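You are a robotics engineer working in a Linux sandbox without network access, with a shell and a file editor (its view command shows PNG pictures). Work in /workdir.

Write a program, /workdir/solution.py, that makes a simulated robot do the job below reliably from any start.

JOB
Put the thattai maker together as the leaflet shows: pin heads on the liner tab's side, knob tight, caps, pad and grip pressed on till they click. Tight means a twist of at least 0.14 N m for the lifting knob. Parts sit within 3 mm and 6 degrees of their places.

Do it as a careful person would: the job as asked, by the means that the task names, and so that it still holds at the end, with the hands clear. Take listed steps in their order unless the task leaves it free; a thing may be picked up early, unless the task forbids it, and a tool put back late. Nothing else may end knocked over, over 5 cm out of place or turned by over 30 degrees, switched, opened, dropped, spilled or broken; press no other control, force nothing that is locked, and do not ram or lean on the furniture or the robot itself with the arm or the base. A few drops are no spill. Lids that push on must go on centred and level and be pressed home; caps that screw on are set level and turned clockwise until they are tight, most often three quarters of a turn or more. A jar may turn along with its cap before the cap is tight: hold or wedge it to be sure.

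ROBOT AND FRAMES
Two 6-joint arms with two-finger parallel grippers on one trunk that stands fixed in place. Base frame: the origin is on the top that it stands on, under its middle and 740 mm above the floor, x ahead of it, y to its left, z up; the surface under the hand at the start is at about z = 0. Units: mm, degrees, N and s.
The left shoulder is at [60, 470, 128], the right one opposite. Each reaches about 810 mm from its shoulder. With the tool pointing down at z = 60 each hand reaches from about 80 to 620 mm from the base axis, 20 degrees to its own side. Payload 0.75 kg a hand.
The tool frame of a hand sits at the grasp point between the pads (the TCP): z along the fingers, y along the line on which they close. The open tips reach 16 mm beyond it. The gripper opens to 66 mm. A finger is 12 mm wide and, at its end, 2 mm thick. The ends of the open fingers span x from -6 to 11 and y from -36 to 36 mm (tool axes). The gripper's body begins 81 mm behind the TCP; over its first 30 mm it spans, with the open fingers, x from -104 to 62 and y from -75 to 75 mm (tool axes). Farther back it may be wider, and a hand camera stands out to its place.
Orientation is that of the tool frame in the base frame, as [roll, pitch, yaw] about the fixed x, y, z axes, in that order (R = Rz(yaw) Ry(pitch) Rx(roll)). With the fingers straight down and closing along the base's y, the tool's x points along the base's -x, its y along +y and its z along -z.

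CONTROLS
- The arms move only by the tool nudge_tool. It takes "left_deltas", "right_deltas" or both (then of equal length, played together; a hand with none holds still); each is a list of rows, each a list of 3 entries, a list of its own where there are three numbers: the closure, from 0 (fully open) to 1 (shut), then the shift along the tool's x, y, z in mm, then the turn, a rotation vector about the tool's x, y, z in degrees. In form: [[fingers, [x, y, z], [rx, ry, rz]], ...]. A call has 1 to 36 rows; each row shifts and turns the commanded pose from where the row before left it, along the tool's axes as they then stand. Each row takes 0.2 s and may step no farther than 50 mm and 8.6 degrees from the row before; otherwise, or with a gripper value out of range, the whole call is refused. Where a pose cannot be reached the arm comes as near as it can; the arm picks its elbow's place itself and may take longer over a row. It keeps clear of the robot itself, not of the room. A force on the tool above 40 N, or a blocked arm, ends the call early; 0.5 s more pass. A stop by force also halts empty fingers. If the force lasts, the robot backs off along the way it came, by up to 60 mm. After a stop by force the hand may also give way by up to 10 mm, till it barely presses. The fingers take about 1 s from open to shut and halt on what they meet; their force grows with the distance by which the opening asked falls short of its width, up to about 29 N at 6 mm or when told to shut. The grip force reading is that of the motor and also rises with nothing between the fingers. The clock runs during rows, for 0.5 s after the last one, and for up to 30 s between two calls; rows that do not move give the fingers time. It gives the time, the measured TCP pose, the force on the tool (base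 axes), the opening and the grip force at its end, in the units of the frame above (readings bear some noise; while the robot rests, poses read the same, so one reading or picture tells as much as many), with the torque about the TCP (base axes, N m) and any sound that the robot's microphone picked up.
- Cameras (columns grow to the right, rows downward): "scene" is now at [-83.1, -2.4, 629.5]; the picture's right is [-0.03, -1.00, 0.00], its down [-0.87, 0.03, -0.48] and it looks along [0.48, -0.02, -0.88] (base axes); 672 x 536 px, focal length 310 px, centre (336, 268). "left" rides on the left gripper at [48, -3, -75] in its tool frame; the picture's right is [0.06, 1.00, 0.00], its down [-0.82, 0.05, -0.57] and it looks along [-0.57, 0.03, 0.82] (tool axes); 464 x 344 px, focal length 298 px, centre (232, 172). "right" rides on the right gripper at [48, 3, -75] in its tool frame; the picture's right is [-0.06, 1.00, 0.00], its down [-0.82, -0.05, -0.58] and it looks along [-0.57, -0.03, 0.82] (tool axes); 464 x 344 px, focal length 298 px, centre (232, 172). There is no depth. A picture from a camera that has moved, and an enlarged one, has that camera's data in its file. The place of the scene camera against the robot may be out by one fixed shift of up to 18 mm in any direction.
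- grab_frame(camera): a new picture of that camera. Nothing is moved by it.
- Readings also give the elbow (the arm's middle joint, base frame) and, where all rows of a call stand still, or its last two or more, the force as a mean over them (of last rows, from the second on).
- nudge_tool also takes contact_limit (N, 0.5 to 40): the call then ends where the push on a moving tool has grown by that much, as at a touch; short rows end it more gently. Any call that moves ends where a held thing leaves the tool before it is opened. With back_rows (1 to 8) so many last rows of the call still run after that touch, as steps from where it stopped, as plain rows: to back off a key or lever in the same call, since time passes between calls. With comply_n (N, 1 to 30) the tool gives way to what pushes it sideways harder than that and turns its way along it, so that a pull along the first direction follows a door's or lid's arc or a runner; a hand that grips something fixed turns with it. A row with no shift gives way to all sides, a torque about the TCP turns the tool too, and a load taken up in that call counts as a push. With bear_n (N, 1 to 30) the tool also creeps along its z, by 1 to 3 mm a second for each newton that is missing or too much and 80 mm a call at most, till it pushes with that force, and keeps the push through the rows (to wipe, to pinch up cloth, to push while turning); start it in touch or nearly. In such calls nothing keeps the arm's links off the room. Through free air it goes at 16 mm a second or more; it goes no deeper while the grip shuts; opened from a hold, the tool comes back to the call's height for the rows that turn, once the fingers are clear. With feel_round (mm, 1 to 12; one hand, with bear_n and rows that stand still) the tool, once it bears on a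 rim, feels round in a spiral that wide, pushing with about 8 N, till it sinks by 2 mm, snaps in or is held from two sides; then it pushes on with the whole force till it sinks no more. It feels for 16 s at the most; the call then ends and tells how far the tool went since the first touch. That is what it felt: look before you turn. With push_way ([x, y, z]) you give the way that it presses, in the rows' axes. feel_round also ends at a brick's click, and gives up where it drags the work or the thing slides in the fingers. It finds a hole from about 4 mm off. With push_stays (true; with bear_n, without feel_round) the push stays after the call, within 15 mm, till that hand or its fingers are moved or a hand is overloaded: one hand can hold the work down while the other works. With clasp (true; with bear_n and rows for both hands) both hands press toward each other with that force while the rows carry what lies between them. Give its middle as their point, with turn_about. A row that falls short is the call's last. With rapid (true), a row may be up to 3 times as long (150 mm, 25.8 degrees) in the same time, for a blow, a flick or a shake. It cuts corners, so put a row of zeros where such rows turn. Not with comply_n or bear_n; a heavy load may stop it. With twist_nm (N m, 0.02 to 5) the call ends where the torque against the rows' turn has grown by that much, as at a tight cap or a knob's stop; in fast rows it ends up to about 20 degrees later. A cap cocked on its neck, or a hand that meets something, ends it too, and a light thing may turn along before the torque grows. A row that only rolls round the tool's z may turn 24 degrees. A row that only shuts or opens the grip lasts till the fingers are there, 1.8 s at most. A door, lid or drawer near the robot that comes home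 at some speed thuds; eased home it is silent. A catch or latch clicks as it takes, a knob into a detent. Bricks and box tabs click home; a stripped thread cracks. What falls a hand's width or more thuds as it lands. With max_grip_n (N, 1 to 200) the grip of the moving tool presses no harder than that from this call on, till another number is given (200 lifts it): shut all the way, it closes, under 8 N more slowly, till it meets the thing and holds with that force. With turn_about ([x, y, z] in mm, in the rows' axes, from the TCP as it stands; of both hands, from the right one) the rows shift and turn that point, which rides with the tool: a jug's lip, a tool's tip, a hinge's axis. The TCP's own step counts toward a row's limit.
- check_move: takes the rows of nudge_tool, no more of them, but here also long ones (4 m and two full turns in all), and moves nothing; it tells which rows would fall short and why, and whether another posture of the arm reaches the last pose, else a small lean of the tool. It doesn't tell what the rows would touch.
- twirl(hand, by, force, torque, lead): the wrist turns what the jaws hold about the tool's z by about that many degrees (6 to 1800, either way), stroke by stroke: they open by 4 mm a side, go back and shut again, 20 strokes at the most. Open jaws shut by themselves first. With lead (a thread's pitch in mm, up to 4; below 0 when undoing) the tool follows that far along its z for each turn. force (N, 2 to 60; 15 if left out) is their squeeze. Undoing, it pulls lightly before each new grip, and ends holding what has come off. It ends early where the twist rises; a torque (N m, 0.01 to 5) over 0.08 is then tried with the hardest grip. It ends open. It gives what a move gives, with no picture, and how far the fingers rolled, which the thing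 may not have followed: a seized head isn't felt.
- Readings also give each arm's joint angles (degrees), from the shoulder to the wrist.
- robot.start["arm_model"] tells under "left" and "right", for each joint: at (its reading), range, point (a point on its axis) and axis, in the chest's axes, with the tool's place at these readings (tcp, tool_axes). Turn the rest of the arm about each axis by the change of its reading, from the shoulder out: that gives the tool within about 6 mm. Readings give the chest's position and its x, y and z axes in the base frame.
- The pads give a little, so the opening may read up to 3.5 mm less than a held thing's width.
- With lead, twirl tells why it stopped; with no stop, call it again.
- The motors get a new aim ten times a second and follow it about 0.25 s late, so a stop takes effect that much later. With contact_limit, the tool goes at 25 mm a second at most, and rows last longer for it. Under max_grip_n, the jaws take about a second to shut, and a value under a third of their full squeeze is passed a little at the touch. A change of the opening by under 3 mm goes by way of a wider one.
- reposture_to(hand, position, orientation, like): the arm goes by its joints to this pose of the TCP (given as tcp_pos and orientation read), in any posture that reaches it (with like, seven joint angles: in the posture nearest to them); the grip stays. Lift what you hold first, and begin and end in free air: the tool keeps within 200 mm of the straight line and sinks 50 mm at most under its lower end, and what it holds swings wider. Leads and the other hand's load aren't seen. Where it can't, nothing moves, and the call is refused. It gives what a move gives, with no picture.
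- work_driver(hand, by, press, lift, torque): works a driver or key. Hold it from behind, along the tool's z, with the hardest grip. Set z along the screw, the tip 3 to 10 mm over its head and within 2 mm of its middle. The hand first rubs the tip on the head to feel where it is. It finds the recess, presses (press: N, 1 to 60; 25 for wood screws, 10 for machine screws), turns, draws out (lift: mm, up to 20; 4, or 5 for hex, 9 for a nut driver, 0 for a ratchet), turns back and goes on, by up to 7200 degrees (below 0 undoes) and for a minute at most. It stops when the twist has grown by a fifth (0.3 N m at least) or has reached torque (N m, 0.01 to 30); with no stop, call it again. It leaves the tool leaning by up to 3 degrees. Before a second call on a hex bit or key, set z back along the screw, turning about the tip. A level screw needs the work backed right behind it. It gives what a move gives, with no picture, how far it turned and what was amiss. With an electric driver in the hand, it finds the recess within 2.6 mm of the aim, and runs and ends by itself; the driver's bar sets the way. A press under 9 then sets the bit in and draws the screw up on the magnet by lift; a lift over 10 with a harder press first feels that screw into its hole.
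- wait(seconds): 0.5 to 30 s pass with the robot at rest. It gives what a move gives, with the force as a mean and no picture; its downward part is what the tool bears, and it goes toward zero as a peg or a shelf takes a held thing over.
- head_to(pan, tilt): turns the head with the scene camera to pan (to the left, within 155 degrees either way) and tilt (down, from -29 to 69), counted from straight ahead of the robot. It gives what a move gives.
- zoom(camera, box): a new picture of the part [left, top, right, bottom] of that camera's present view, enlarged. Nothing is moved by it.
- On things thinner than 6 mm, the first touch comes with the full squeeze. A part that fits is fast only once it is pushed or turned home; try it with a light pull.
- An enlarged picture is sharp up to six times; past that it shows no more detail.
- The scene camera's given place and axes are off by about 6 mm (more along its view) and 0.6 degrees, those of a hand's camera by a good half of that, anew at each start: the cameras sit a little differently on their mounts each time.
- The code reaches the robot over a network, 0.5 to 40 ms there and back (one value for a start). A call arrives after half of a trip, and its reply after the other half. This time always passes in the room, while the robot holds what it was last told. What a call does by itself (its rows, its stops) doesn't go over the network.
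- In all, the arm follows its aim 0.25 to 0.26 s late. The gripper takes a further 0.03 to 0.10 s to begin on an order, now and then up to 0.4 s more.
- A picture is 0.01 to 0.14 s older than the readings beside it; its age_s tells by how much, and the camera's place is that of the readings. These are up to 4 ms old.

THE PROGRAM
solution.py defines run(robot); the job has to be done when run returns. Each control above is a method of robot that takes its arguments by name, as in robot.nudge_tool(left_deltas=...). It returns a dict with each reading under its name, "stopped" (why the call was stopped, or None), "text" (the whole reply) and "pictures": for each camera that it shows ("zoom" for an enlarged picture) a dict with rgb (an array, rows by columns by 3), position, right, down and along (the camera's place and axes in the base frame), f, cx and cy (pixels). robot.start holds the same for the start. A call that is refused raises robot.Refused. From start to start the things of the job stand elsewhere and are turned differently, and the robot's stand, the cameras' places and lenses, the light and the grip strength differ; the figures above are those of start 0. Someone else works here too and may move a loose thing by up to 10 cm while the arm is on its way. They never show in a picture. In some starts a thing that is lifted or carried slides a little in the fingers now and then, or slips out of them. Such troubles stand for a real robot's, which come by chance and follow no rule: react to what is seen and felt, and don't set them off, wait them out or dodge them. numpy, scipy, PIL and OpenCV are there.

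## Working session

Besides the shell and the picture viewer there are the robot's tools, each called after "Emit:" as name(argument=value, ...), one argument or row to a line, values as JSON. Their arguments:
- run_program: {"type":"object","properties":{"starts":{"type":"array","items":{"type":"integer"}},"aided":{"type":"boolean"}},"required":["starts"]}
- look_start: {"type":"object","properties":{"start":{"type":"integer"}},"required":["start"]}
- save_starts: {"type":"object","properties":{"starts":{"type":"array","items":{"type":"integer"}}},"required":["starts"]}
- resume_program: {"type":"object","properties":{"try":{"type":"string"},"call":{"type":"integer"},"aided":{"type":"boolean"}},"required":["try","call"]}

Start 0 reads:
clock: 0.0
left_tcp_pos: [274.1, 316.5, 349.5]
left_orientation: [179.6, -0.5, 179.9]
left_wrist_force: [0.7, 0.2, 0.4]
left_moment: [-0.02, -0.01, -0.02]
left_width: 65.9
left_grip_force: 0.1
left_joint angles: [35.6, -13.3, 0.0, 80.6, 0.0, 113.4, 35.5]
left_elbow: [51.0, 476.0, 434.0]
right_tcp_pos: [288.4, -9.6, 234.6]
right_orientation: [-179.6, -0.3, -179.8]
right_wrist_force: [0.5, 0.8, 0.5]
right_moment: [-0.03, -0.02, -0.01]
right_width: 65.9
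right_grip_force: 0.0
right_joint angles: [63.6, 40.1, 0.0, 27.3, 0.1, 113.1, 63.3]
right_elbow: [166.0, -256.0, 319.0]
chest position: [0.0, 0.2, 128.2]
chest axes: [[1.0, -0.0004, 0.0], [0.0004, 1.0, 0.0], [0.0, 0.0, 1.0]]
head pan, tilt: [-1.8, 61.1]
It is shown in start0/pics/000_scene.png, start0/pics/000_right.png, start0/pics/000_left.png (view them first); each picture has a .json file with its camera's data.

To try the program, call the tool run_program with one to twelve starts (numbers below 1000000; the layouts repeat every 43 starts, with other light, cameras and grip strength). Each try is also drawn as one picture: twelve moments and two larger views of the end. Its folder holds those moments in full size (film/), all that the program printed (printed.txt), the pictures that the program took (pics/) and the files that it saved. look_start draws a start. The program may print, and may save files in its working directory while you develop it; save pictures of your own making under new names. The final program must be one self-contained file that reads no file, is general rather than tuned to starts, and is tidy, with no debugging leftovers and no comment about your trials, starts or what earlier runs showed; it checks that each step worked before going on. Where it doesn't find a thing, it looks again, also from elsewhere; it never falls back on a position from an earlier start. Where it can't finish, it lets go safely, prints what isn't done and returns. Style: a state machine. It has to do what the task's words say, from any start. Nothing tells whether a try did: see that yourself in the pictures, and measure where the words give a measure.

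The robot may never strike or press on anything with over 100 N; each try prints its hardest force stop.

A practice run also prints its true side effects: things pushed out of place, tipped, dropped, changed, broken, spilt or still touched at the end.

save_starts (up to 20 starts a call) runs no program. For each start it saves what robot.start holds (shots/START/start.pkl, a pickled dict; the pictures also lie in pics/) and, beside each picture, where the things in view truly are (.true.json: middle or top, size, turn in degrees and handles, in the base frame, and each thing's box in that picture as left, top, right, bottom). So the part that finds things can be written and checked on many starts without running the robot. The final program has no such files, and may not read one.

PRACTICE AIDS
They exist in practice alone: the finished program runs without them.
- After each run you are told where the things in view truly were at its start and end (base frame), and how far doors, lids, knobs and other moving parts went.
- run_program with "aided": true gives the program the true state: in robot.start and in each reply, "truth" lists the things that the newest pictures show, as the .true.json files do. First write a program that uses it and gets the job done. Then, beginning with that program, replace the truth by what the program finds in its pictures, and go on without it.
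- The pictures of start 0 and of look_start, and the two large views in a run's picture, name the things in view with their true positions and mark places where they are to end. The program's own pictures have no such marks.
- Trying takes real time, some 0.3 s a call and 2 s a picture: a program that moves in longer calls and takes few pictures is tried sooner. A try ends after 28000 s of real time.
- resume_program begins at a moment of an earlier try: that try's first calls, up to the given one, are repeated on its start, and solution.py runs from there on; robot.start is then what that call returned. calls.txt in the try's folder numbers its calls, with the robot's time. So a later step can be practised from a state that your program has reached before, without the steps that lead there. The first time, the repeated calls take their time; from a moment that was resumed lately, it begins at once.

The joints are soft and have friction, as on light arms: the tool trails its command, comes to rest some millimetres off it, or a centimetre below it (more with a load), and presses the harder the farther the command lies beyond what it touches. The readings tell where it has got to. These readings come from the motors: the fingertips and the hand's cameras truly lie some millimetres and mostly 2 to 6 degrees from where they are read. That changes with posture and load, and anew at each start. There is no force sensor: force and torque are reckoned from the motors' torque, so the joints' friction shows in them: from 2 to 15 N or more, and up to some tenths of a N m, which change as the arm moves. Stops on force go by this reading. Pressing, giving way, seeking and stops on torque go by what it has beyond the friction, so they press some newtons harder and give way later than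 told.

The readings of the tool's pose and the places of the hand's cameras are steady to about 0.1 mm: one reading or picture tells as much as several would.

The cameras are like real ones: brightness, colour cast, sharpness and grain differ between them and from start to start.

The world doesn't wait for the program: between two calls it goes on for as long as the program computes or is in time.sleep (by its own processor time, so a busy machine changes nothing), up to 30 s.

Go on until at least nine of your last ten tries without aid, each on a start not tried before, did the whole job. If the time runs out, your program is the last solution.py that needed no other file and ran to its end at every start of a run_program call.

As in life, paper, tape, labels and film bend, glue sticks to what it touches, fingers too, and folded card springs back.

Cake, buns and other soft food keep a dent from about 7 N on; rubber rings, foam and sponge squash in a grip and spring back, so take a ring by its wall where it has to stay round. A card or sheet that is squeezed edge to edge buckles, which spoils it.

```bash
cd /workdir && ls -laR . | head -50 && cat start0/pics/*.json
```

```text
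.:
total 16
drwxr-xr-x  4 agent agent 4096 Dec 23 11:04 .
drwxr-xr-x 22 root  root  4096 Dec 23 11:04 ..
drwxr-xr-x  2 agent agent 4096 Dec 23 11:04 pics
drwxr-xr-x  3 agent agent 4096 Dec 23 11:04 start0

./pics:
total 8
drwxr-xr-x 2 agent agent 4096 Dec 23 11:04 .
drwxr-xr-x 4 agent agent 4096 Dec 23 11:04 ..

./start0:
total 12
drwxr-xr-x 3 agent agent 4096 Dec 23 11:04 .
drwxr-xr-x 4 agent agent 4096 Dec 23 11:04 ..
drwxr-xr-x 2 agent agent 4096 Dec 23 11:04 pics

./start0/pics:
total 964
drwxr-xr-x 2 agent agent   4096 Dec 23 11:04 .
drwxr-xr-x 3 agent agent   4096 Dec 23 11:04 ..
-rw-r--r-- 1 agent agent    195 Jan  1  1970 000_left.json
-rw-r--r-- 1 agent agent 203603 Jan  1  1970 000_left.png
-rw-r--r-- 1 agent agent    194 Jan  1  1970 000_right.json
-rw-r--r-- 1 agent agent 251775 Jan  1  1970 000_right.png
-rw-r--r-- 1 agent agent    192 Jan  1  1970 000_scene.json
-rw-r--r-- 1 agent agent 504589 Jan  1  1970 000_scene.png
{"position": [226.5, 312.5, 425.0], "right": [-0.0586, 0.9983, 0.0078], "down": [0.8221, 0.0438, 0.5677], "along": [0.5664, 0.0398, -0.8232], "f": 298.0, "cx": 232.0, "cy": 172.0, "age_s": 0.038}{"position": [241.6, -5.5, 309.3], "right": [0.0554, 0.9984, -0.0066], "down": [0.8192, -0.0417, 0.572], "along": [0.5709, -0.037, -0.8202], "f": 298.0, "cx": 232.0, "cy": 172.0, "age_s": 0.042}{"position": [-83.1, -2.4, 629.5], "right": [-0.0316, -0.9995, 0.0], "down": [-0.8746, 0.0277, -0.484], "along": [0.4838, -0.0153, -0.875], "f": 310.3, "cx": 336.0, "cy": 268.0, "age_s": 0.02}
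```

View /workdir/start0/pics/000_scene.png

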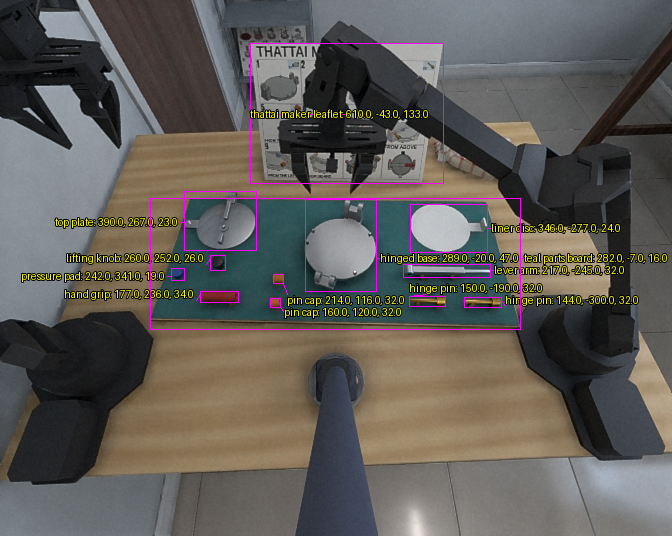

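View /workdir/start0/pics/000_right.png

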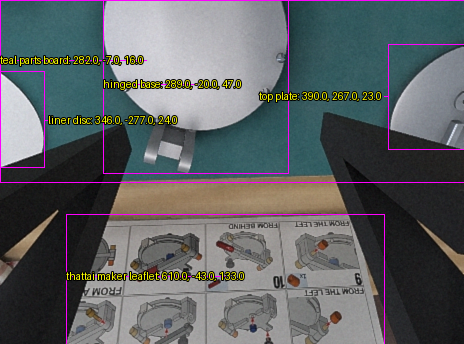

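View /workdir/start0/pics/000_left.png

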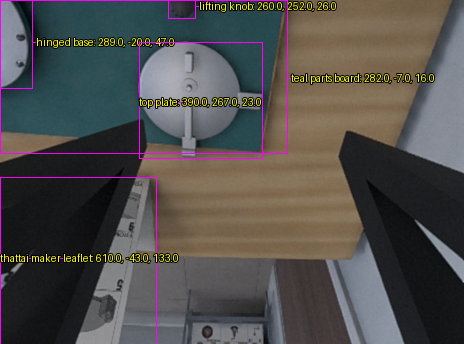

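Emit:
save_starts(
  starts=[0,1,2,3,4,5,6,7,8,9,10,11,12,13,14,15,16,17,18,19],
)

```text
shots/0: start.pkl, pics/000_scene.true.json, pics/000_right.true.json, pics/000_left.true.json
shots/1: start.pkl, pics/000_scene.true.json, pics/000_right.true.json, pics/000_left.true.json
shots/2: start.pkl, pics/000_scene.true.json, pics/000_right.true.json, pics/000_left.true.json
shots/3: start.pkl, pics/000_scene.true.json, pics/000_right.true.json, pics/000_left.true.json
shots/4: start.pkl, pics/000_scene.true.json, pics/000_right.true.json, pics/000_left.true.json
shots/5: start.pkl, pics/000_scene.true.json, pics/000_right.true.json, pics/000_left.true.json
shots/6: start.pkl, pics/000_scene.true.json, pics/000_right.true.json, pics/000_left.true.json
shots/7: start.pkl, pics/000_scene.true.json, pics/000_right.true.json, pics/000_left.true.json
shots/8: start.pkl, pics/000_scene.true.json, pics/000_right.true.json, pics/000_left.true.json
shots/9: start.pkl, pics/000_scene.true.json, pics/000_right.true.json, pics/000_left.true.json
shots/10: start.pkl, pics/000_scene.true.json, pics/000_right.true.json, pics/000_left.true.json
shots/11: start.pkl, pics/000_scene.true.json, pics/000_right.true.json, pics/000_left.true.json
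shots/12: start.pkl, pics/000_scene.true.json, pics/000_right.true.json, pics/000_left.true.json
shots/13: start.pkl, pics/000_scene.true.json, pics/000_right.true.json, pics/000_left.true.json
shots/14: start.pkl, pics/000_scene.true.json, pics/000_right.true.json, pics/000_left.true.json
shots/15: start.pkl, pics/000_scene.true.json, pics/000_right.true.json, pics/000_left.true.json
shots/16: start.pkl, pics/000_scene.true.json, pics/000_right.true.json, pics/000_left.true.json
shots/17: start.pkl, pics/000_scene.true.json, pics/000_right.true.json, pics/000_left.true.json
shots/18: start.pkl, pics/000_scene.true.json, pics/000_right.true.json, pics/000_left.true.json
shots/19: start.pkl, pics/000_scene.true.json, pics/000_right.true.json, pics/000_left.true.json
```

```bash
cd /workdir && ls -R shots | head -30; ls pics | head; nproc; free -g; python3 -V; pip list 2>/dev/null
```

```text
shots:
0
1
10
11
12
13
14
15
16
17
18
19
2
3
4
5
6
7
8
9

shots/0:
pics
start.pkl

shots/0/pics:
000_left.json
000_left.png
000_left.true.json
2
               total        used        free      shared  buff/cache   available
Mem:               3           0           3           0           0           3
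Swap:              0           0           0
Python 3.13.15
```

```bash
cd /workdir && cat shots/0/pics/000_scene.true.json; echo; python3 -c "
import pickle, numpy, scipy, cv2, PIL
print(numpy.__version__, scipy.__version__, cv2.__version__, PIL.__version__)
d=pickle.load(open('shots/0/start.pkl','rb'))
for k,v in d.items():
    if k!='pictures': print(k, ':', v)
for k,v in d['pictures'].items(): print(k, {a:(b if a!='rgb' else b.shape) for a,b in v.items()})
"; python3 -c "import matplotlib"; python3 -c "import numba"; python3 -c "import torch"; which gcc g++ cc; df -h /workdir
```

```text
{"time_s": 0.0, "things": [{"name": "hinged base", "centre": [289.0, -20.0, 47.0], "size": [160.0, 206.0, 69.0], "yaw": 67.0, "tilt": 0, "foot_top_z": [12.0, 81.0], "box": [305, 199, 376, 291]}, {"name": "liner disc", "centre": [346.0, -277.0, 24.0], "size": [170.0, 140.0, 24.0], "yaw": -94.0, "tilt": 0, "foot_top_z": [12.0, 36.0], "box": [410, 204, 487, 252]}, {"name": "top plate", "centre": [390.0, 267.0, 23.0], "size": [171.0, 169.0, 22.0], "yaw": -94.0, "tilt": 0, "foot_top_z": [12.0, 34.0], "box": [184, 191, 256, 250]}, {"name": "lever arm", "centre": [217.0, -245.0, 32.0], "size": [20.0, 20.0, 182.0], "yaw": 176.0, "tilt": 90, "foot_top_z": [22.0, 42.0], "box": [403, 264, 490, 277]}, {"name": "hinge pin", "centre": [150.0, -190.0, 32.0], "size": [18.0, 18.0, 70.0], "yaw": 87.0, "tilt": 90, "foot_top_z": [23.0, 41.0], "box": [409, 296, 445, 306]}, {"name": "hinge pin", "centre": [144.0, -300.0, 32.0], "size": [18.0, 18.0, 70.0], "yaw": 87.0, "tilt": 90, "foot_top_z": [23.0, 41.0], "box": [464, 297, 501, 307]}, {"name": "pressure pad", "centre": [242.0, 341.0, 19.0], "size": [22.0, 22.0, 14.0], "yaw": 180.0, "tilt": 0, "foot_top_z": [12.0, 26.0], "box": [171, 268, 184, 280]}, {"name":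 "lifting knob", "centre": [260.0, 252.0, 26.0], "size": [28.0, 28.0, 28.0], "yaw": -64.0, "tilt": 0, "foot_top_z": [12.0, 40.0], "box": [210, 255, 225, 270]}, {"name": "hand grip", "centre": [177.0, 236.0, 34.0], "size": [22.0, 22.0, 72.0], "yaw": -94.0, "tilt": 90, "foot_top_z": [22.0, 45.0], "box": [200, 291, 238, 302]}, {"name": "pin cap", "centre": [214.0, 116.0, 32.0], "size": [18.0, 18.0, 18.0], "yaw": -94.0, "tilt": 88, "foot_top_z": [23.0, 41.0], "box": [273, 274, 283, 283]}, {"name": "pin cap", "centre": [160.0, 120.0, 32.0], "size": [18.0, 18.0, 18.0], "yaw": -94.0, "tilt": 88, "foot_top_z": [23.0, 41.0], "box": [270, 298, 280, 307]}, {"name": "teal parts board", "centre": [282.0, -7.0, 16.0], "size": [760.0, 330.0, 31.0], "yaw": -94.0, "tilt": 0, "foot_top_z": [0.0, 31.0], "box": [150, 198, 520, 329]}, {"name": "thattai maker leaflet", "centre": [610.0, -43.0, 133.0], "size": [420.0, 193.0, 265.0], "yaw": -94.0, "tilt": 0, "foot_top_z": [0.0, 265.0], "box": [250, 43, 443, 183]}]}
2.3.5 1.16.1 4.12.0 12.3.0
stopped : None
text : clock: 0.0
left_tcp_pos: [274.1, 316.5, 349.5]
left_orientation: [179.6, -0.5, 179.9]
left_wrist_force: [0.7, 0.2, 0.4]
left_moment: [-0.02, -0.01, -0.02]
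left_width: 65.9
left_grip_force: 0.1
left_joint angles: [35.6, -13.3, 0.0, 80.6, 0.0, 113.4, 35.5]
left_elbow: [51.0, 476.0, 434.0]
right_tcp_pos: [288.4, -9.6, 234.6]
right_orientation: [-179.6, -0.3, -179.8]
right_wrist_force: [0.5, 0.8, 0.5]
right_moment: [-0.03, -0.02, -0.01]
right_width: 65.9
right_grip_force: 0.0
right_joint angles: [63.6, 40.1, 0.0, 27.3, 0.1, 113.1, 63.3]
right_elbow: [166.0, -256.0, 319.0]
chest position: [0.0, 0.2, 128.2]
chest axes: [[1.0, -0.0004, 0.0], [0.0004, 1.0, 0.0], [0.0, 0.0, 1.0]]
head pan, tilt: [-1.8, 61.1]
clock : 0.0
left_tcp_pos : [274.1, 316.5, 349.5]
left_orientation : [179.6, -0.5, 179.9]
left_wrist_force : [0.7, 0.2, 0.4]
left_moment : [-0.02, -0.01, -0.02]
left_width : 65.9
left_grip_force : 0.1
left_joint angles : [35.6, -13.3, 0.0, 80.6, 0.0, 113.4, 35.5]
left_elbow : [51.0, 476.0, 434.0]
right_tcp_pos : [288.4, -9.6, 234.6]
right_orientation : [-179.6, -0.3, -179.8]
right_wrist_force : [0.5, 0.8, 0.5]
right_moment : [-0.03, -0.02, -0.01]
right_width : 65.9
right_grip_force : 0.0
right_joint angles : [63.6, 40.1, 0.0, 27.3, 0.1, 113.1, 63.3]
right_elbow : [166.0, -256.0, 319.0]
chest position : [0.0, 0.2, 128.2]
chest axes : [[1.0, -0.0004, 0.0], [0.0004, 1.0, 0.0], [0.0, 0.0, 1.0]]
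head pan, tilt : [-1.8, 61.1]
arm_model : {'left': {'at': [35.63, -13.3, 0.0, 80.64, 0.0, 113.37, 35.5], 'range': [[-175.0, 175.0], [-104.0, 70.0], [0.0, 0.0], [2.0, 178.0], [-175.0, 175.0], [-105.0, 126.0], [-175.0, 175.0]], 'point': [[60.0, 470.0, -48.0], [60.0, 470.0, 0.0], [60.0, 470.0, 0.0], [51.0, 476.5, 305.7], [201.0, 368.9, 382.7], [276.0, 315.2, 421.3], [275.0, 315.9, 316.5]], 'axis': [[0.0, 0.0, -1.0], [0.5825, 0.8128, 0.0], [0.0, 0.0, 0.0], [0.5825, 0.8128, 0.0], [-0.7501, 0.5375, -0.3853], [0.5825, 0.8128, 0.0], [0.0101, -0.0072, 0.9999]], 'slides': [False, False, False, False, False, False, False], 'tcp': [274.1, 316.6, 221.5], 'tool_axes': [[-1.0, 0.0014, 0.0093], [0.0015, 1.0, 0.0072], [-0.0093, 0.0072, -0.9999]]}, 'right': {'at': [63.56, 40.1, 0.0, 27.3, 0.11, 113.07, 63.32], 'range': [[-175.0, 175.0], [-104.0, 70.0], [0.0, 0.0], [2.0, 178.0], [-175.0, 175.0], [-105.0, 126.0], [-175.0, 175.0]], 'point': [[60.0, -470.0, -48.0], [60.0, -470.0, 0.0], [60.0, -470.0, 0.0], [166.3, -256.2, 191.1], [248.5, -90.8, 268.0], [289.6, -8.2, 306.4], [289.1, -8.9, 201.7]], 'axis': [[0.0, 0.0, 1.0], [-0.8954, 0.4452, 0.0], [0.0, 0.0, 0.0], [-0.8954, 0.4452, 0.0], [0.411, 0.8267, 0.3843], [-0.8958, 0.4446, 0.0017], [-0.0052, -0.0065, -1.0]], 'slides': [False, False, False, False, False, False, False], 'tcp': [288.7, -9.5, 106.7], 'tool_axes': [[-1.0, -0.0042, 0.0044], [-0.0043, 1.0, -0.0065], [-0.0044, -0.0065, -1.0]]}}
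scene {'position': array([-83.1,  -2.4, 629.5]), 'right': array([-0.0316, -0.9995,  0.    ]), 'down': array([-0.8746,  0.0277, -0.484 ]), 'along': array([ 0.4838, -0.0153, -0.875 ]), 'f': 310.3, 'cx': 336.0, 'cy': 268.0, 'age_s': 0.02, 'rgb': (536, 672, 3)}
right {'position': array([241.6,  -5.5, 309.3]), 'right': array([ 0.0554,  0.9984, -0.0066]), 'down': array([ 0.8192, -0.0417,  0.572 ]), 'along': array([ 0.5709, -0.037 , -0.8202]), 'f': 298.0, 'cx': 232.0, 'cy': 172.0, 'age_s': 0.042, 'rgb': (344, 464, 3)}
left {'position': array([226.5, 312.5, 425. ]), 'right': array([-0.0586,  0.9983,  0.0078]), 'down': array([0.8221, 0.0438, 0.5677]), 'along': array([ 0.5664,  0.0398, -0.8232]), 'f': 298.0, 'cx': 232.0, 'cy': 172.0, 'age_s': 0.038, 'rgb': (344, 464, 3)}
Filesystem      Size  Used Avail Use% Mounted on
/dev/vda        252G  1.4G   80G   2% /Traceback (most recent call last):
  File "<string>", line 1, in <module>
    import matplotlib
ModuleNotFoundError: No module named 'matplotlib'
Traceback (most recent call last):
  File "<string>", line 1, in <module>
    import numba
ModuleNotFoundError: No module named 'numba'
Traceback (most recent call last):
  File "<string>", line 1, in <module>
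    import torch
ModuleNotFoundError: No module named 'torch'
which: no gcc in (/usr/local/sbin:/usr/local/bin:/usr/sbin:/usr/bin:/sbin:/bin)
which: no g++ in (/usr/local/sbin:/usr/local/bin:/usr/sbin:/usr/bin:/sbin:/bin)
which: no cc in (/usr/local/sbin:/usr/local/bin:/usr/sbin:/usr/bin:/sbin:/bin)
```

```bash
cd /workdir && python3 -c "
from PIL import Image
W=Image.new('RGB',(1600,1500))
for i in range(20):
    im=Image.open(f'shots/{i}/pics/000_scene.png').crop((136,40,536,340))
    W.paste(im,((i%4)*400,(i//4)*300))
W.save('pics/all20.png')
"
```

```text
(no output)
```

View /workdir/pics/all20.png

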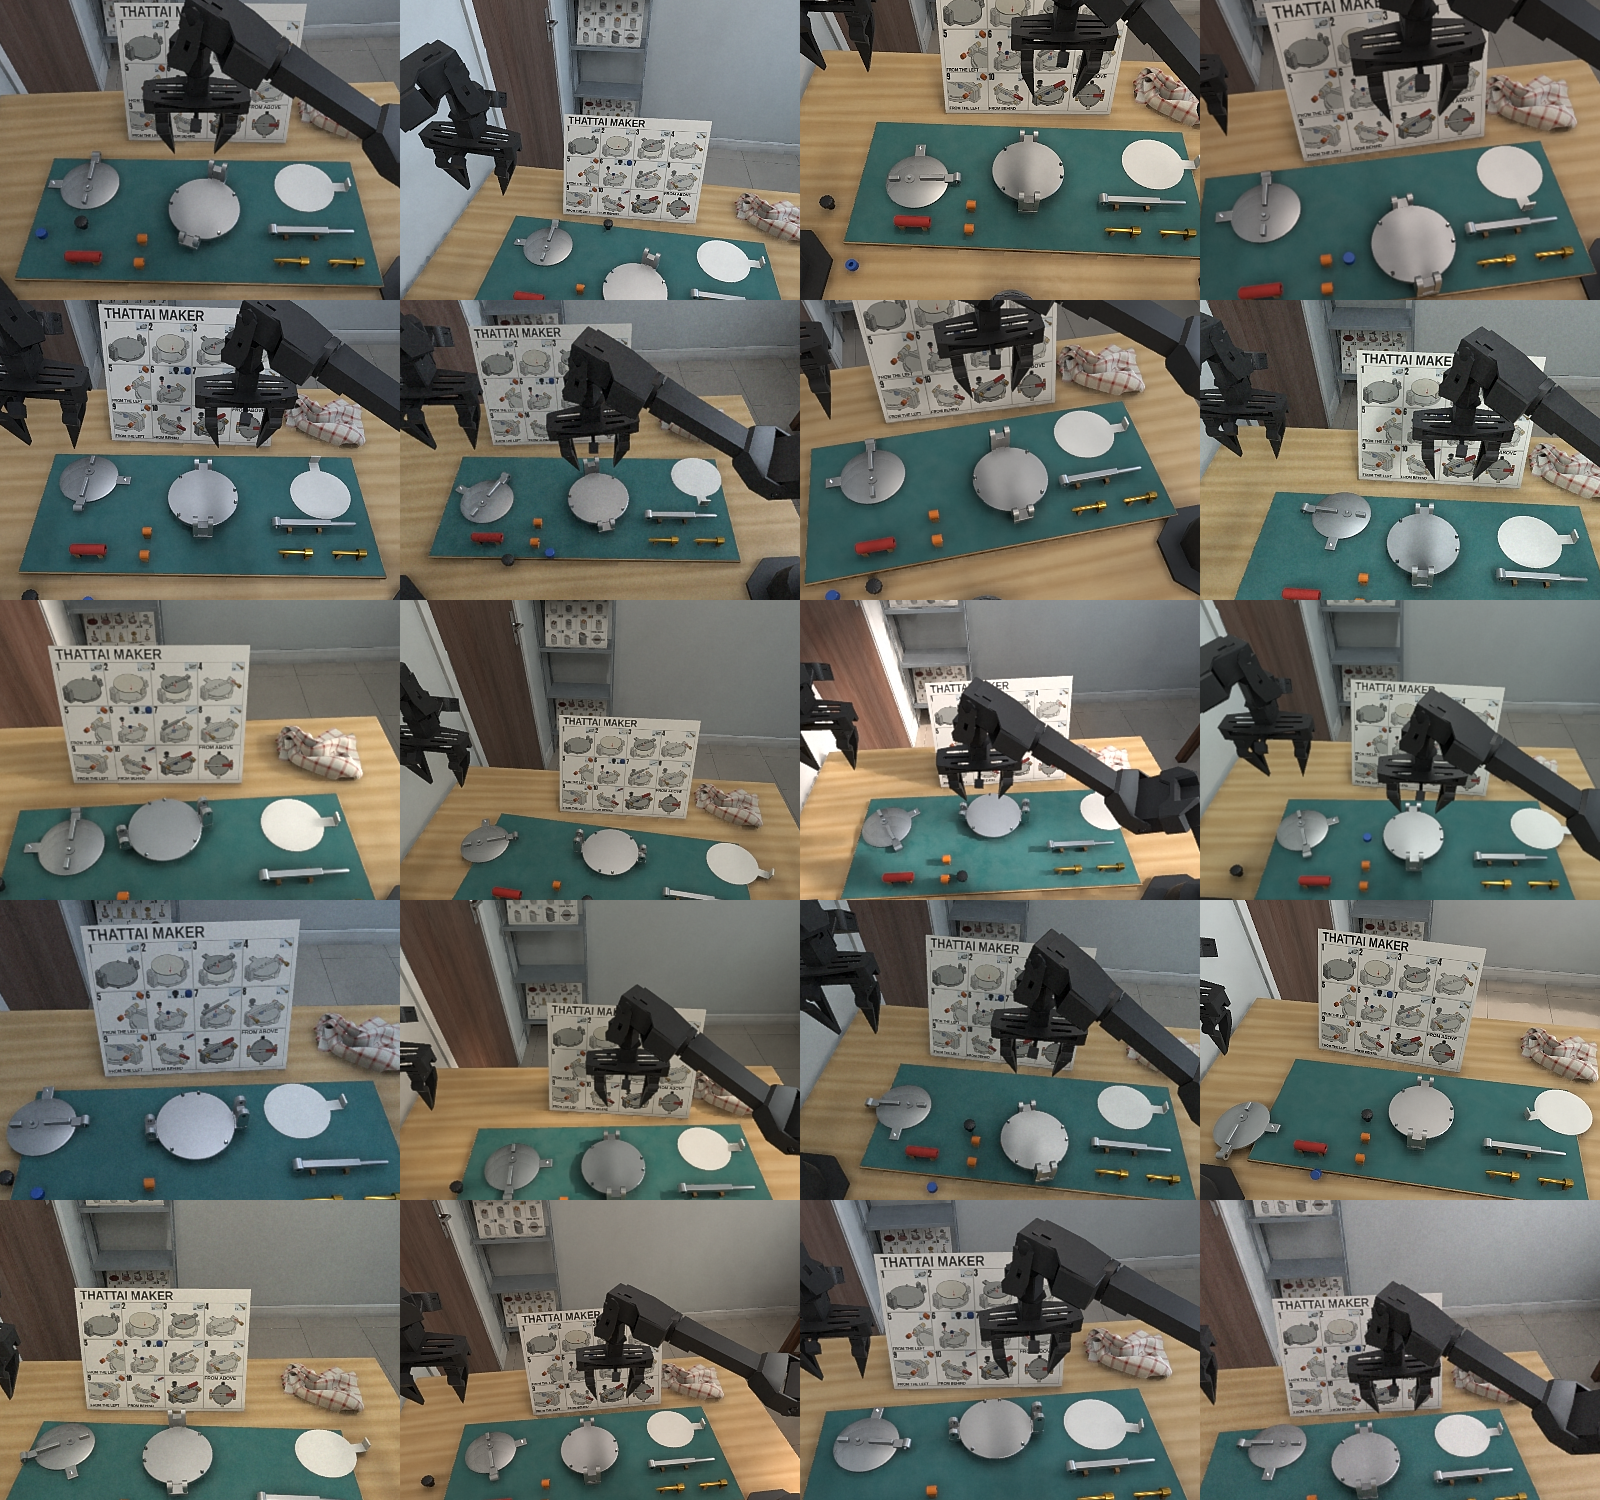

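Emit:
save_starts(
  starts=[20,21,22,23,24,25,26,27,28,29,30,31,32,33,34,35,36,37,38,39],
)

```text
shots/20: start.pkl, pics/000_scene.true.json, pics/000_right.true.json, pics/000_left.true.json
shots/21: start.pkl, pics/000_scene.true.json, pics/000_right.true.json, pics/000_left.true.json
shots/22: start.pkl, pics/000_scene.true.json, pics/000_right.true.json, pics/000_left.true.json
shots/23: start.pkl, pics/000_scene.true.json, pics/000_right.true.json, pics/000_left.true.json
shots/24: start.pkl, pics/000_scene.true.json, pics/000_right.true.json, pics/000_left.true.json
shots/25: start.pkl, pics/000_scene.true.json, pics/000_right.true.json, pics/000_left.true.json
shots/26: start.pkl, pics/000_scene.true.json, pics/000_right.true.json, pics/000_left.true.json
shots/27: start.pkl, pics/000_scene.true.json, pics/000_right.true.json, pics/000_left.true.json
shots/28: start.pkl, pics/000_scene.true.json, pics/000_right.true.json, pics/000_left.true.json
shots/29: start.pkl, pics/000_scene.true.json, pics/000_right.true.json, pics/000_left.true.json
shots/30: start.pkl, pics/000_scene.true.json, pics/000_right.true.json, pics/000_left.true.json
shots/31: start.pkl, pics/000_scene.true.json, pics/000_right.true.json, pics/000_left.true.json
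shots/32: start.pkl, pics/000_scene.true.json, pics/000_right.true.json, pics/000_left.true.json
shots/33: start.pkl, pics/000_scene.true.json, pics/000_right.true.json, pics/000_left.true.json
shots/34: start.pkl, pics/000_scene.true.json, pics/000_right.true.json, pics/000_left.true.json
shots/35: start.pkl, pics/000_scene.true.json, pics/000_right.true.json, pics/000_left.true.json
shots/36: start.pkl, pics/000_scene.true.json, pics/000_right.true.json, pics/000_left.true.json
shots/37: start.pkl, pics/000_scene.true.json, pics/000_right.true.json, pics/000_left.true.json
shots/38: start.pkl, pics/000_scene.true.json, pics/000_right.true.json, pics/000_left.true.json
shots/39: start.pkl, pics/000_scene.true.json, pics/000_right.true.json, pics/000_left.true.json
```

Emit:
save_starts(
  starts=[40,41,42,43,44,86],
)

```text
shots/40: start.pkl, pics/000_scene.true.json, pics/000_right.true.json, pics/000_left.true.json
shots/41: start.pkl, pics/000_scene.true.json, pics/000_right.true.json, pics/000_left.true.json
shots/42: start.pkl, pics/000_scene.true.json, pics/000_right.true.json, pics/000_left.true.json
shots/43: start.pkl, pics/000_scene.true.json, pics/000_right.true.json, pics/000_left.true.json
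shots/44: start.pkl, pics/000_scene.true.json, pics/000_right.true.json, pics/000_left.true.json
shots/86: start.pkl, pics/000_scene.true.json, pics/000_right.true.json, pics/000_left.true.json
```

```bash
cd /workdir && mkdir -p tools && cat > tools/tab.py <<'E'
import json,glob,pickle,numpy as np
for i in list(range(45))+[86]:
    th={}
    for c in ['scene','left','right']:
        for t in json.load(open(f'shots/{i}/pics/000_{c}.true.json'))['things']:
            th.setdefault(t['name'],t)
    s=f'{i:2d} '
    for n,k in [('teal parts board','brd'),('hinged base','base'),('liner disc','lin'),('top plate','top'),('pressure pad','pad'),('lifting knob','knob')]:
        t=th.get(n)
        if t is None: s+=f'{k} ---- ';continue
        c=t['centre']
        s+=f"{k} {c[0]:.0f},{c[1]:.0f},{c[2]:.0f}"+(f" y{t['yaw']:.0f}" if k not in('pad','knob') else '')+(f" T{t['tilt']}" if t['tilt'] else '')+" | "
    d=pickle.load(open(f'shots/{i}/start.pkl','rb'))
    print(s, d['pictures']['scene']['f'], d['pictures']['left']['f'])
E
python3 tools/tab.py
cat > solution.py <<'E'
import numpy as np
def run(robot):
    r=robot.head_to(pan=0,tilt=38)
    print(r['text'])
    print(r['pictures'].keys())
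    p=robot.grab_frame(camera='scene')['pictures']['scene']
    t=[t for t in robot.start['truth']['things'] if 'leaflet' in t['name']] if isinstance(robot.start['truth'],dict) else [t for t in robot.start['truth'] if 'leaflet' in t['name']]
    print(robot.start['truth'])
    d=np.array(t[0]['centre'])-p['position']
    u=p['cx']+p['f']*d@p['right']/(d@p['along']); v=p['cy']+p['f']*d@p['down']/(d@p['along'])
    u=int(u);v=int(v)
    r=robot.zoom(camera='scene',box=[u-105,v-75,u+105,v+85])
    print(r['text'], {a:(b if a!='rgb' else b.shape) for a,b in r['pictures']['zoom'].items()})
    for j in range(3):
        for i in range(2):
            robot.zoom(camera='scene',box=[u-95+i*90,v-60+j*40,u+5+i*90,v+0+j*40])
E
```

```text
 0 brd 282,-7,16 y-94 | base 289,-20,47 y67 | lin 346,-277,24 y-94 | top 390,267,23 y-94 | pad 242,341,19 | knob 260,252,26 |  310.3 298.0
 1 brd 358,16,16 y-89 | base 300,-1,47 y69 | lin 441,-249,24 y-89 | top 425,272,23 y-89 | pad 179,343,12 T44 | knob 508,96,26 |  280.1 298.0
 2 brd 305,-24,16 y-90 | base 324,-24,47 y-90 | lin 371,-328,24 y-89 | top 309,209,23 y-175 | pad 91,323,7 T180 | knob 225,407,14 |  317.6 298.0
 3 brd 255,-20,16 y-90 | base 193,-67,47 y-84 | lin 326,-303,24 y-175 | top 325,236,23 y-90 | pad 182,58,19 | knob 60,203,14 |  343.0 298.0
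 4 brd 347,-19,16 y-91 | base 366,-19,47 y-91 | lin 400,-297,24 y-1 | top 418,240,23 y85 | pad 128,210,7 | knob 136,320,14 |  330.0 298.0
 5 brd 344,-3,16 y-94 | base 347,-35,47 y99 | lin 401,-317,24 y179 | top 380,270,23 y-119 | pad 196,89,19 | knob 183,187,14 |  275.7 298.0
 6 brd 308,-52,16 y-90 | base 292,-103,47 y94 | lin 390,-316,24 y-90 | top 376,204,23 y-90 | pad 111,274,7 | knob 111,193,14 |  328.2 298.0
 7 brd 305,-20,16 y-90 | base 324,-20,47 y-90 | lin 357,-274,24 y-84 | top 387,192,23 y-6 | pad 129,331,11 T88 | knob 85,254,14 |  328.4 298.0
 8 brd ---- base 309,42,47 y15 | lin 317,-259,24 y-89 | top 296,262,23 y-89 | pad 148,280,19 | knob 192,374,26 |  325.3 298.0
 9 brd ---- base 395,28,47 y174 | lin 392,-332,24 y-111 | top 419,394,23 y-160 | pad 175,201,13 T46 | knob 234,74,26 |  268.2 298.0
10 brd 312,-11,16 y-91 | base 377,-23,47 y-7 | lin 393,-359,24 y-5 | top 361,270,23 y121 | pad 109,357,7 | knob 187,68,26 |  251.8 298.0
11 brd 335,2,16 y-88 | base 354,2,47 y-88 | lin 407,-355,24 y-93 | top 360,289,23 y113 | pad 346,126,19 | knob 230,439,14 |  281.2 298.0
12 brd ---- base 304,0,47 y7 | lin 346,-232,24 y-83 | top 332,304,23 y-177 | pad 166,294,19 | knob 199,360,14 |  347.4 298.0
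13 brd 294,-35,16 y-89 | base 313,-35,47 y-89 | lin 377,-299,24 y-89 | top 310,206,23 y95 | pad 223,416,7 | knob 257,340,26 |  284.2 298.0
14 brd 305,-20,16 y-90 | base 251,-38,47 y-74 | lin 385,-285,24 y-90 | top 301,316,23 y2 | pad 113,180,7 | knob 270,120,26 |  285.9 298.0
15 brd ---- base 364,16,47 y-91 | lin 424,-324,24 y108 | top 260,434,19 y87 T6 | pad 173,229,13 T43 | knob 334,144,26 |  301.2 298.0
16 brd 339,20,16 y-93 | base 398,38,47 y92 | lin 412,-323,24 y-82 | top 418,317,23 y24 | pad 173,318,7 | knob 244,192,26 |  329.2 298.0
17 brd 310,-28,16 y-91 | base 329,-28,47 y-91 | lin 386,-294,24 y-91 | top 351,232,23 y105 | pad 109,150,7 | knob 284,400,14 |  262.1 298.0
18 brd 298,-23,16 y-90 | base 364,-39,47 y1 | lin 362,-280,24 y-104 | top 368,228,23 y172 | pad 150,2,19 | knob 162,49,26 |  336.2 298.0
19 brd 352,20,16 y-89 | base 371,20,47 y-89 | lin 437,-244,24 y-89 | top 431,255,23 y-6 | pad 268,200,19 | knob 215,180,26 |  316.8 298.0
20 brd 355,30,16 y-90 | base 306,-24,47 y-89 | lin 437,-299,24 y-11 | top 425,286,23 y-90 | pad 207,423,7 | knob 350,448,14 |  261.2 298.0
21 brd 305,80,16 y-90 | base 324,80,47 y-90 | lin 403,-116,24 y-95 | top 347,348,23 y-75 | pad 78,279,7 | knob 115,343,14 |  310.6 298.0
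22 brd 334,-43,16 y-90 | base 353,-43,47 y-90 | lin 395,-312,24 y-81 | top 405,212,23 y-90 | pad 154,156,7 | knob 343,330,26 |  253.3 298.0
23 brd 299,3,16 y-90 | base 318,3,47 y-90 | lin 371,-361,24 y-89 | top 370,253,23 y-25 | pad 217,315,19 | knob 90,311,14 T180 |  261.1 298.0
24 brd 359,-24,16 y-91 | base 360,-46,47 y-172 | lin 410,-310,24 y95 | top 441,270,23 y0 | pad 295,134,19 | knob 220,283,26 |  349.4 298.0
25 brd ---- base 390,-24,47 y95 | lin 396,-257,24 y70 | top 430,379,23 y-172 | pad 186,452,7 T180 | knob 286,314,26 |  270.4 298.0
26 brd 357,-25,16 y-91 | base 376,-25,47 y-91 | lin 432,-291,24 y-91 | top 435,240,23 y-175 | pad 243,-11,19 | knob 285,334,26 |  309.6 298.0
27 brd 291,-41,16 y-90 | base 310,-42,47 y-90 | lin 370,-307,24 y-90 | top 362,214,23 y-90 | pad 364,90,19 | knob 83,228,14 |  326.5 298.0
28 brd 355,-20,16 y-90 | base 437,27,47 y169 | lin 418,-258,24 y-176 | top 426,257,23 y-94 | pad 305,331,19 | knob 158,200,14 |  328.5 298.0
29 brd 317,10,16 y-90 | base 336,9,47 y-90 | lin 381,-296,24 y172 | top 387,265,23 y-90 | pad 82,270,7 | knob 132,366,14 T90 |  295.5 298.0
30 brd 349,-31,16 y-89 | base 417,-13,47 y-170 | lin 434,-295,24 y-89 | top 396,330,23 y70 | pad 216,27,19 | knob 132,248,14 |  287.0 298.0
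31 brd 352,32,16 y-92 | base 371,32,47 y-92 | lin 434,-242,24 y85 | top 429,286,23 y-92 | pad 210,433,7 | knob 331,145,26 |  283.6 298.0
32 brd 255,30,16 y-90 | base 322,107,47 y-8 | lin 332,-275,24 y-59 | top 320,373,23 y131 | pad 52,79,7 | knob 68,277,14 |  300.8 298.0
33 brd ---- base 285,-2,47 y-85 | lin 375,-277,24 y9 | top 387,223,23 y-3 | pad 195,366,19 | knob 240,304,26 |  327.4 298.0
34 brd 305,-20,16 y-90 | base 324,-20,47 y-90 | lin 379,-368,24 y68 | top 388,195,23 y-5 | pad 96,302,7 | knob 149,289,26 |  281.2 298.0
35 brd 305,-20,16 y-90 | base 204,-24,47 y-85 | lin 375,-326,24 y-98 | top 372,299,23 y-3 | pad 99,155,7 T180 | knob 102,290,14 |  251.7 298.0
36 brd ---- base 226,-3,47 y96 | lin 429,-247,24 y-89 | top 440,356,23 y172 | pad 221,448,7 | knob 287,408,14 |  302.6 298.0
37 brd 299,-35,16 y-92 | base 318,-35,47 y-92 | lin 377,-356,24 y-82 | top 363,296,23 y-45 | pad 118,-7,7 | knob 419,93,26 |  294.8 298.0
38 brd 306,1,16 y-89 | base 371,-47,47 y95 | lin 376,-249,24 y88 | top 369,214,23 y80 | pad 239,191,19 | knob 263,78,26 |  313.2 298.0
39 brd 305,-20,16 y-90 | base 368,-41,47 y-84 | lin 385,-285,24 y-90 | top 375,235,23 y-90 | pad 125,358,7 | knob 111,51,14 |  305.9 298.0
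40 brd 296,-32,16 y-91 | base 366,-75,47 y-88 | lin 370,-299,24 y-91 | top 372,222,23 y-91 | pad 433,89,19 | knob 163,3,26 |  327.5 298.0
41 brd 250,-15,16 y-90 | base 269,-15,47 y-90 | lin 328,-357,24 y180 | top 346,311,23 y169 | pad 101,24,19 | knob 164,384,14 |  313.1 298.0
42 brd 340,-28,16 y-88 | base 399,8,47 y-174 | lin 431,-290,24 y-88 | top 367,228,23 y-178 | pad 251,242,19 | knob 334,346,26 |  298.2 298.0
43 brd 282,-7,16 y-94 | base 289,-20,47 y67 | lin 346,-277,24 y-94 | top 390,267,23 y-94 | pad 242,341,19 | knob 260,252,26 |  265.3 298.0
44 brd 358,15,16 y-89 | base 300,-2,47 y69 | lin 441,-249,24 y-89 | top 425,272,23 y-89 | pad 179,343,12 T44 | knob 508,96,26 |  296.2 298.0
86 brd ---- base 289,-20,47 y67 | lin 346,-276,24 y-94 | top 390,267,23 y-94 | pad 242,341,19 | knob 260,252,26 |  327.6 298.0
```

Emit:
run_program(
  starts=[16],
  aided=true,
)

```text
start 16: the program crashed; ended at 1 s after 2 calls; force stops 0; side effects: none; picture: runs/004_start16/film.png
truly, at the start (base frame, mm): hinged base middle [398.0, 38.0, 47.0], turned 92.0 degrees; liner disc middle [412.0, -323.0, 24.0], turned -82.0 degrees; top plate middle [418.0, 317.0, 23.0], turned 24.0 degrees; lever arm middle [276.0, -218.0, 32.0], turned 177.0 degrees; hinge pin middle [209.0, -164.0, 32.0], turned 87.0 degrees; hinge pin middle [202.0, -274.0, 32.0], turned 87.0 degrees; pressure pad middle [173.0, 318.0, 7.0], turned 47.0 degrees; lifting knob middle [244.0, 192.0, 26.0], turned -53.0 degrees; hand grip middle [233.0, 262.0, 34.0], turned -93.0 degrees; pin cap middle [271.0, 143.0, 32.0], turned -93.0 degrees; pin cap middle [216.0, 146.0, 32.0], turned -93.0 degrees; checked cloth middle [649.0, -349.0, 16.0], its own corners [[683.0, -314.0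, 1.0], [625.0, -250.0, 3.0], [592.0, -419.0, 7.0], [747.0, -433.0, 1.0]], 29% lying open; teal parts board middle [339.0, 20.0, 16.0], turned -93.0 degrees
truly, at the end (base frame, mm): hinged base middle [398.0, 38.0, 47.0], turned 92.0 degrees; liner disc middle [412.0, -323.0, 24.0], turned -82.0 degrees; top plate middle [418.0, 317.0, 23.0], turned 24.0 degrees; lever arm middle [276.0, -218.0, 32.0], turned 177.0 degrees; hinge pin middle [209.0, -164.0, 32.0], turned 87.0 degrees; hinge pin middle [202.0, -274.0, 32.0], turned 87.0 degrees; pressure pad middle [173.0, 318.0, 7.0], turned 47.0 degrees; lifting knob middle [244.0, 192.0, 26.0], turned -53.0 degrees; hand grip middle [233.0, 262.0, 34.0], turned -93.0 degrees; pin cap middle [271.0, 143.0, 32.0], turned -93.0 degrees; pin cap middle [216.0, 146.0, 32.0], turned -93.0 degrees; checked cloth middle [649.0, -349.0, 16.0], its own corners [[683.0, -314.0, 1.0], [625.0, -250.0, 3.0], [592.0, -419.0, 7.0], [747.0, -433.0, 1.0]], 29% lying open; teal parts board middle [339.0, 20.0, 16.0], turned -93.0 degrees
69.9, 430.9]
chest position: [-0.1, -0.1, 128.0]
chest axes: [[1.0, 0.0, 0.0], [0.0, 1.0, 0.0], [0.0, 0.0, 1.0]]
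head pan, tilt: [0.0, 38.0]
dict_keys([])
[{'name': 'hinged base', 'centre': [398.0, 38.0, 47.0], 'size': [160.0, 206.0, 69.0], 'yaw': 92.0, 'tilt': 0, 'foot_top_z': [12.0, 81.0]}, {'name': 'liner disc', 'centre': [412.0, -323.0, 24.0], 'size': [170.0, 140.0, 24.0], 'yaw': -82.0, 'tilt': 0, 'foot_top_z': [12.0, 36.0]}, {'name': 'top plate', 'centre': [418.0, 317.0, 23.0], 'size': [171.0, 169.0, 22.0], 'yaw': 24.0, 'tilt': 0, 'foot_top_z': [12.0, 34.0]}, {'name': 'lever arm', 'centre': [276.0, -218.0, 32.0], 'size': [20.0, 20.0, 182.0], 'yaw': 177.0, 'tilt': 90, 'foot_top_z': [22.0, 42.0]}, {'name': 'hinge pin', 'centre': [209.0, -164.0, 32.0], 'size': [18.0, 18.0, 70.0], 'yaw': 87.0, 'tilt': 90, 'foot_top_z': [23.0, 41.0]}, {'name': 'hinge pin', 'centre': [202.0, -274.0, 32.0], 'size': [18.0, 18.0, 70.0], 'yaw': 87.0, 'tilt': 90, 'foot_top_z': [23.0, 41.0]}, {'name': 'pressure pad', 'centre': [173.0, 318.0, 7.0], 'size': [22.0, 22.0, 14.0], 'yaw': 47.0, 'tilt': 0, 'foot_top_z': [0.0, 14.0]}, {'name': 'lifting knob', 'centre': [244.0, 192.0, 26.0], 'size': [28.0, 28.0, 28.0], 'yaw': -53.0, 'tilt': 0, 'foot_top_z': [12.0, 40.0]}, {'name': 'hand grip', 'centre': [233.0, 262.0, 34.0], 'size': [22.0, 22.0, 72.0], 'yaw': -93.0, 'tilt': 90, 'foot_top_z': [22.0, 45.0]}, {'name': 'pin cap', 'centre': [271.0, 143.0, 32.0], 'size': [18.0, 18.0, 18.0], 'yaw': -93.0, 'tilt': 88, 'foot_top_z': [23.0, 41.0]}, {'name': 'pin cap', 'centre': [216.0, 146.0, 32.0], 'size': [18.0, 18.0, 18.0], 'yaw': -93.0, 'tilt': 88, 'foot_top_z': [23.0, 41.0]}, {'name': 'checked cloth', 'centre': [649.0, -349.0, 16.0], 'corners': [[682.0, -480.0, 4.0], [724.0, -277.0, 26.0], [625.0, -250.0, 3.0], [556.0, -451.0, 7.0]], 'top_z': 51.0, 'own_corners': [[683.0, -314.0, 1.0], [625.0, -250.0, 3.0], [592.0, -419.0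, 7.0], [747.0, -433.0, 1.0]], 'lies_open': 0.29}, {'name': 'teal parts board', 'centre': [339.0, 20.0, 16.0], 'size': [760.0, 330.0, 31.0], 'yaw': -93.0, 'tilt': 0, 'foot_top_z': [0.0, 31.0]}]
Traceback (most recent call last):
  File "solution.py", line 9, in run
    d=np.array(t[0]['centre'])-p['position']
               ~^^^
IndexError: list index out of range
```

```bash
cd /workdir && cat > solution.py <<'E'
import numpy as np
def run(robot):
    r=robot.head_to(pan=0,tilt=35)
    r=robot.grab_frame(camera='scene')
    p=r['pictures']['scene']
    t=[t for t in r['truth'] if 'leaflet' in t['name']]
    d=np.array(t[0]['centre'])-p['position']
    u=p['cx']+p['f']*d@p['right']/(d@p['along']); v=p['cy']+p['f']*d@p['down']/(d@p['along'])
    u=int(u);v=int(v)
    r=robot.zoom(camera='scene',box=[u-90,v-65,u+90,v+70])
    print({a:(b if a!='rgb' else b.shape) for a,b in r['pictures']['zoom'].items()})
    for j in range(3):
        for i in range(4):
            r=robot.zoom(camera='scene',box=[u-80+i*37,v-42+j*29,u-80+48+i*37,v-42+40+j*29])
    print({a:(b if a!='rgb' else b.shape) for a,b in r['pictures']['zoom'].items()}, r['text'])
E
```

```text
(no output)
```

Emit:
run_program(
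  starts=[16],
  aided=true,
)

```text
start 16: the program crashed; ended at 1 s after 2 calls; force stops 0; side effects: none; picture: runs/005_start16/film.png
truly, at the start (base frame, mm): hinged base middle [398.0, 38.0, 47.0], turned 92.0 degrees; liner disc middle [412.0, -323.0, 24.0], turned -82.0 degrees; top plate middle [418.0, 317.0, 23.0], turned 24.0 degrees; lever arm middle [276.0, -218.0, 32.0], turned 177.0 degrees; hinge pin middle [209.0, -164.0, 32.0], turned 87.0 degrees; hinge pin middle [202.0, -274.0, 32.0], turned 87.0 degrees; pressure pad middle [173.0, 318.0, 7.0], turned 47.0 degrees; lifting knob middle [244.0, 192.0, 26.0], turned -53.0 degrees; hand grip middle [233.0, 262.0, 34.0], turned -93.0 degrees; pin cap middle [271.0, 143.0, 32.0], turned -93.0 degrees; pin cap middle [216.0, 146.0, 32.0], turned -93.0 degrees; checked cloth middle [649.0, -349.0, 16.0], its own corners [[683.0, -314.0, 1.0], [625.0, -250.0, 3.0], [592.0, -419.0, 7.0], [747.0, -433.0, 1.0]], 29% lying open; teal parts board middle [339.0, 20.0, 16.0], turned -93.0 degrees
truly, at the end (base frame, mm): hinged base middle [398.0, 38.0, 47.0], turned 92.0 degrees; liner disc middle [412.0, -323.0, 24.0], turned -82.0 degrees; top plate middle [418.0, 317.0, 23.0], turned 24.0 degrees; lever arm middle [276.0, -218.0, 32.0], turned 177.0 degrees; hinge pin middle [209.0, -164.0, 32.0], turned 87.0 degrees; hinge pin middle [202.0, -274.0, 32.0], turned 87.0 degrees; pressure pad middle [173.0, 318.0, 7.0], turned 47.0 degrees; lifting knob middle [244.0, 192.0, 26.0], turned -53.0 degrees; hand grip middle [233.0, 262.0, 34.0], turned -93.0 degrees; pin cap middle [271.0, 143.0, 32.0], turned -93.0 degrees; pin cap middle [216.0, 146.0, 32.0], turned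 -93.0 degrees; checked cloth middle [649.0, -349.0, 16.0], its own corners [[683.0, -314.0, 1.0], [625.0, -250.0, 3.0], [592.0, -419.0, 7.0], [747.0, -433.0, 1.0]], 29% lying open; teal parts board middle [339.0, 20.0, 16.0], turned -93.0 degrees
Traceback (most recent call last):
  File "solution.py", line 7, in run
    d=np.array(t[0]['centre'])-p['position']
               ~^^^
IndexError: list index out of range
```

```bash
cd /workdir && ls -R runs/005* | head -70; cat runs/005*/calls.txt
```

```text
runs/005_start16:
calls.txt
film
film.png
pics
printed.txt
solution.py

runs/005_start16/film:
00_0s.png
01_0s.png
02_0s.png
03_1s.png
04_1s.png
05_1s.png
06_1s.png
07_1s.png
08_1s.png
09_1s.png
10_1s.png
11_1s.png

runs/005_start16/pics:
000_left.json
000_left.png
000_right.json
000_right.png
000_scene.json
000_scene.png
002_scene.json
002_scene.png
1 1.2 s head_to
2 1.2 s grab_frame
```

```bash
cd /workdir && sed -i "s/d=np.array(t\[0\]\['centre'\])/d=np.array([668.,-12,133])/" solution.py
```

```text
(no output)
```

Emit:
run_program(
  starts=[16],
  aided=true,
)

```text
start 16: the program ran to its end; ended at 2 s after 15 calls; force stops 0; side effects: none; picture: runs/006_start16/film.png
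truly, at the start (base frame, mm): hinged base middle [398.0, 38.0, 47.0], turned 92.0 degrees; liner disc middle [412.0, -323.0, 24.0], turned -82.0 degrees; top plate middle [418.0, 317.0, 23.0], turned 24.0 degrees; lever arm middle [276.0, -218.0, 32.0], turned 177.0 degrees; hinge pin middle [209.0, -164.0, 32.0], turned 87.0 degrees; hinge pin middle [202.0, -274.0, 32.0], turned 87.0 degrees; pressure pad middle [173.0, 318.0, 7.0], turned 47.0 degrees; lifting knob middle [244.0, 192.0, 26.0], turned -53.0 degrees; hand grip middle [233.0, 262.0, 34.0], turned -93.0 degrees; pin cap middle [271.0, 143.0, 32.0], turned -93.0 degrees; pin cap middle [216.0, 146.0, 32.0], turned -93.0 degrees; checked cloth middle [649.0, -349.0, 16.0], its own corners [[683.0, -314.0, 1.0], [625.0, -250.0, 3.0], [592.0, -419.0, 7.0], [747.0, -433.0, 1.0]], 29% lying open; teal parts board middle [339.0, 20.0, 16.0], turned -93.0 degrees
truly, at the end (base frame, mm): hinged base middle [398.0, 38.0, 47.0], turned 92.0 degrees; liner disc middle [412.0, -323.0, 24.0], turned -82.0 degrees; top plate middle [418.0, 317.0, 23.0], turned 24.0 degrees; lever arm middle [276.0, -218.0, 32.0], turned 177.0 degrees; hinge pin middle [209.0, -164.0, 32.0], turned 87.0 degrees; hinge pin middle [202.0, -274.0, 32.0], turned 87.0 degrees; pressure pad middle [173.0, 318.0, 7.0], turned 47.0 degrees; lifting knob middle [244.0, 192.0, 26.0], turned -53.0 degrees; hand grip middle [233.0, 262.0, 34.0], turned -93.0 degrees; pin cap middle [271.0, 143.0, 32.0], turned -93.0 degrees; pin cap middle [216.0, 146.0, 32.0], turned -93.0 degrees; checked cloth middle [649.0, -349.0, 16.0], its own corners [[683.0, -314.0, 1.0], [625.0, -250.0, 3.0], [592.0, -419.0, 7.0], [747.0, -433.0, 1.0]],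 29% lying open; teal parts board middle [339.0, 20.0, 16.0], turned -93.0 degrees
{'position': array([-52.5,  -0. , 672. ]), 'right': array([-4.e-04, -1.e+00,  0.e+00]), 'down': array([-5.744e-01,  2.000e-04, -8.185e-01]), 'along': array([ 8.185e-01, -3.000e-04, -5.744e-01]), 'f': 1229.0, 'cx': 321.1, 'cy': 225.1, 'age_s': 0.129, 'rgb': (536, 672, 3)}
{'position': array([-52.5,  -0. , 672.1]), 'right': array([-4.e-04, -1.e+00,  0.e+00]), 'down': array([-5.744e-01,  2.000e-04, -8.186e-01]), 'along': array([ 8.186e-01, -3.000e-04, -5.744e-01]), 'f': 4411.2, 'cx': -454.6, 'cy': -335.0, 'age_s': 0.113, 'rgb': (536, 672, 3)} 13.40 times; it has an f, cx and cy of its own
```

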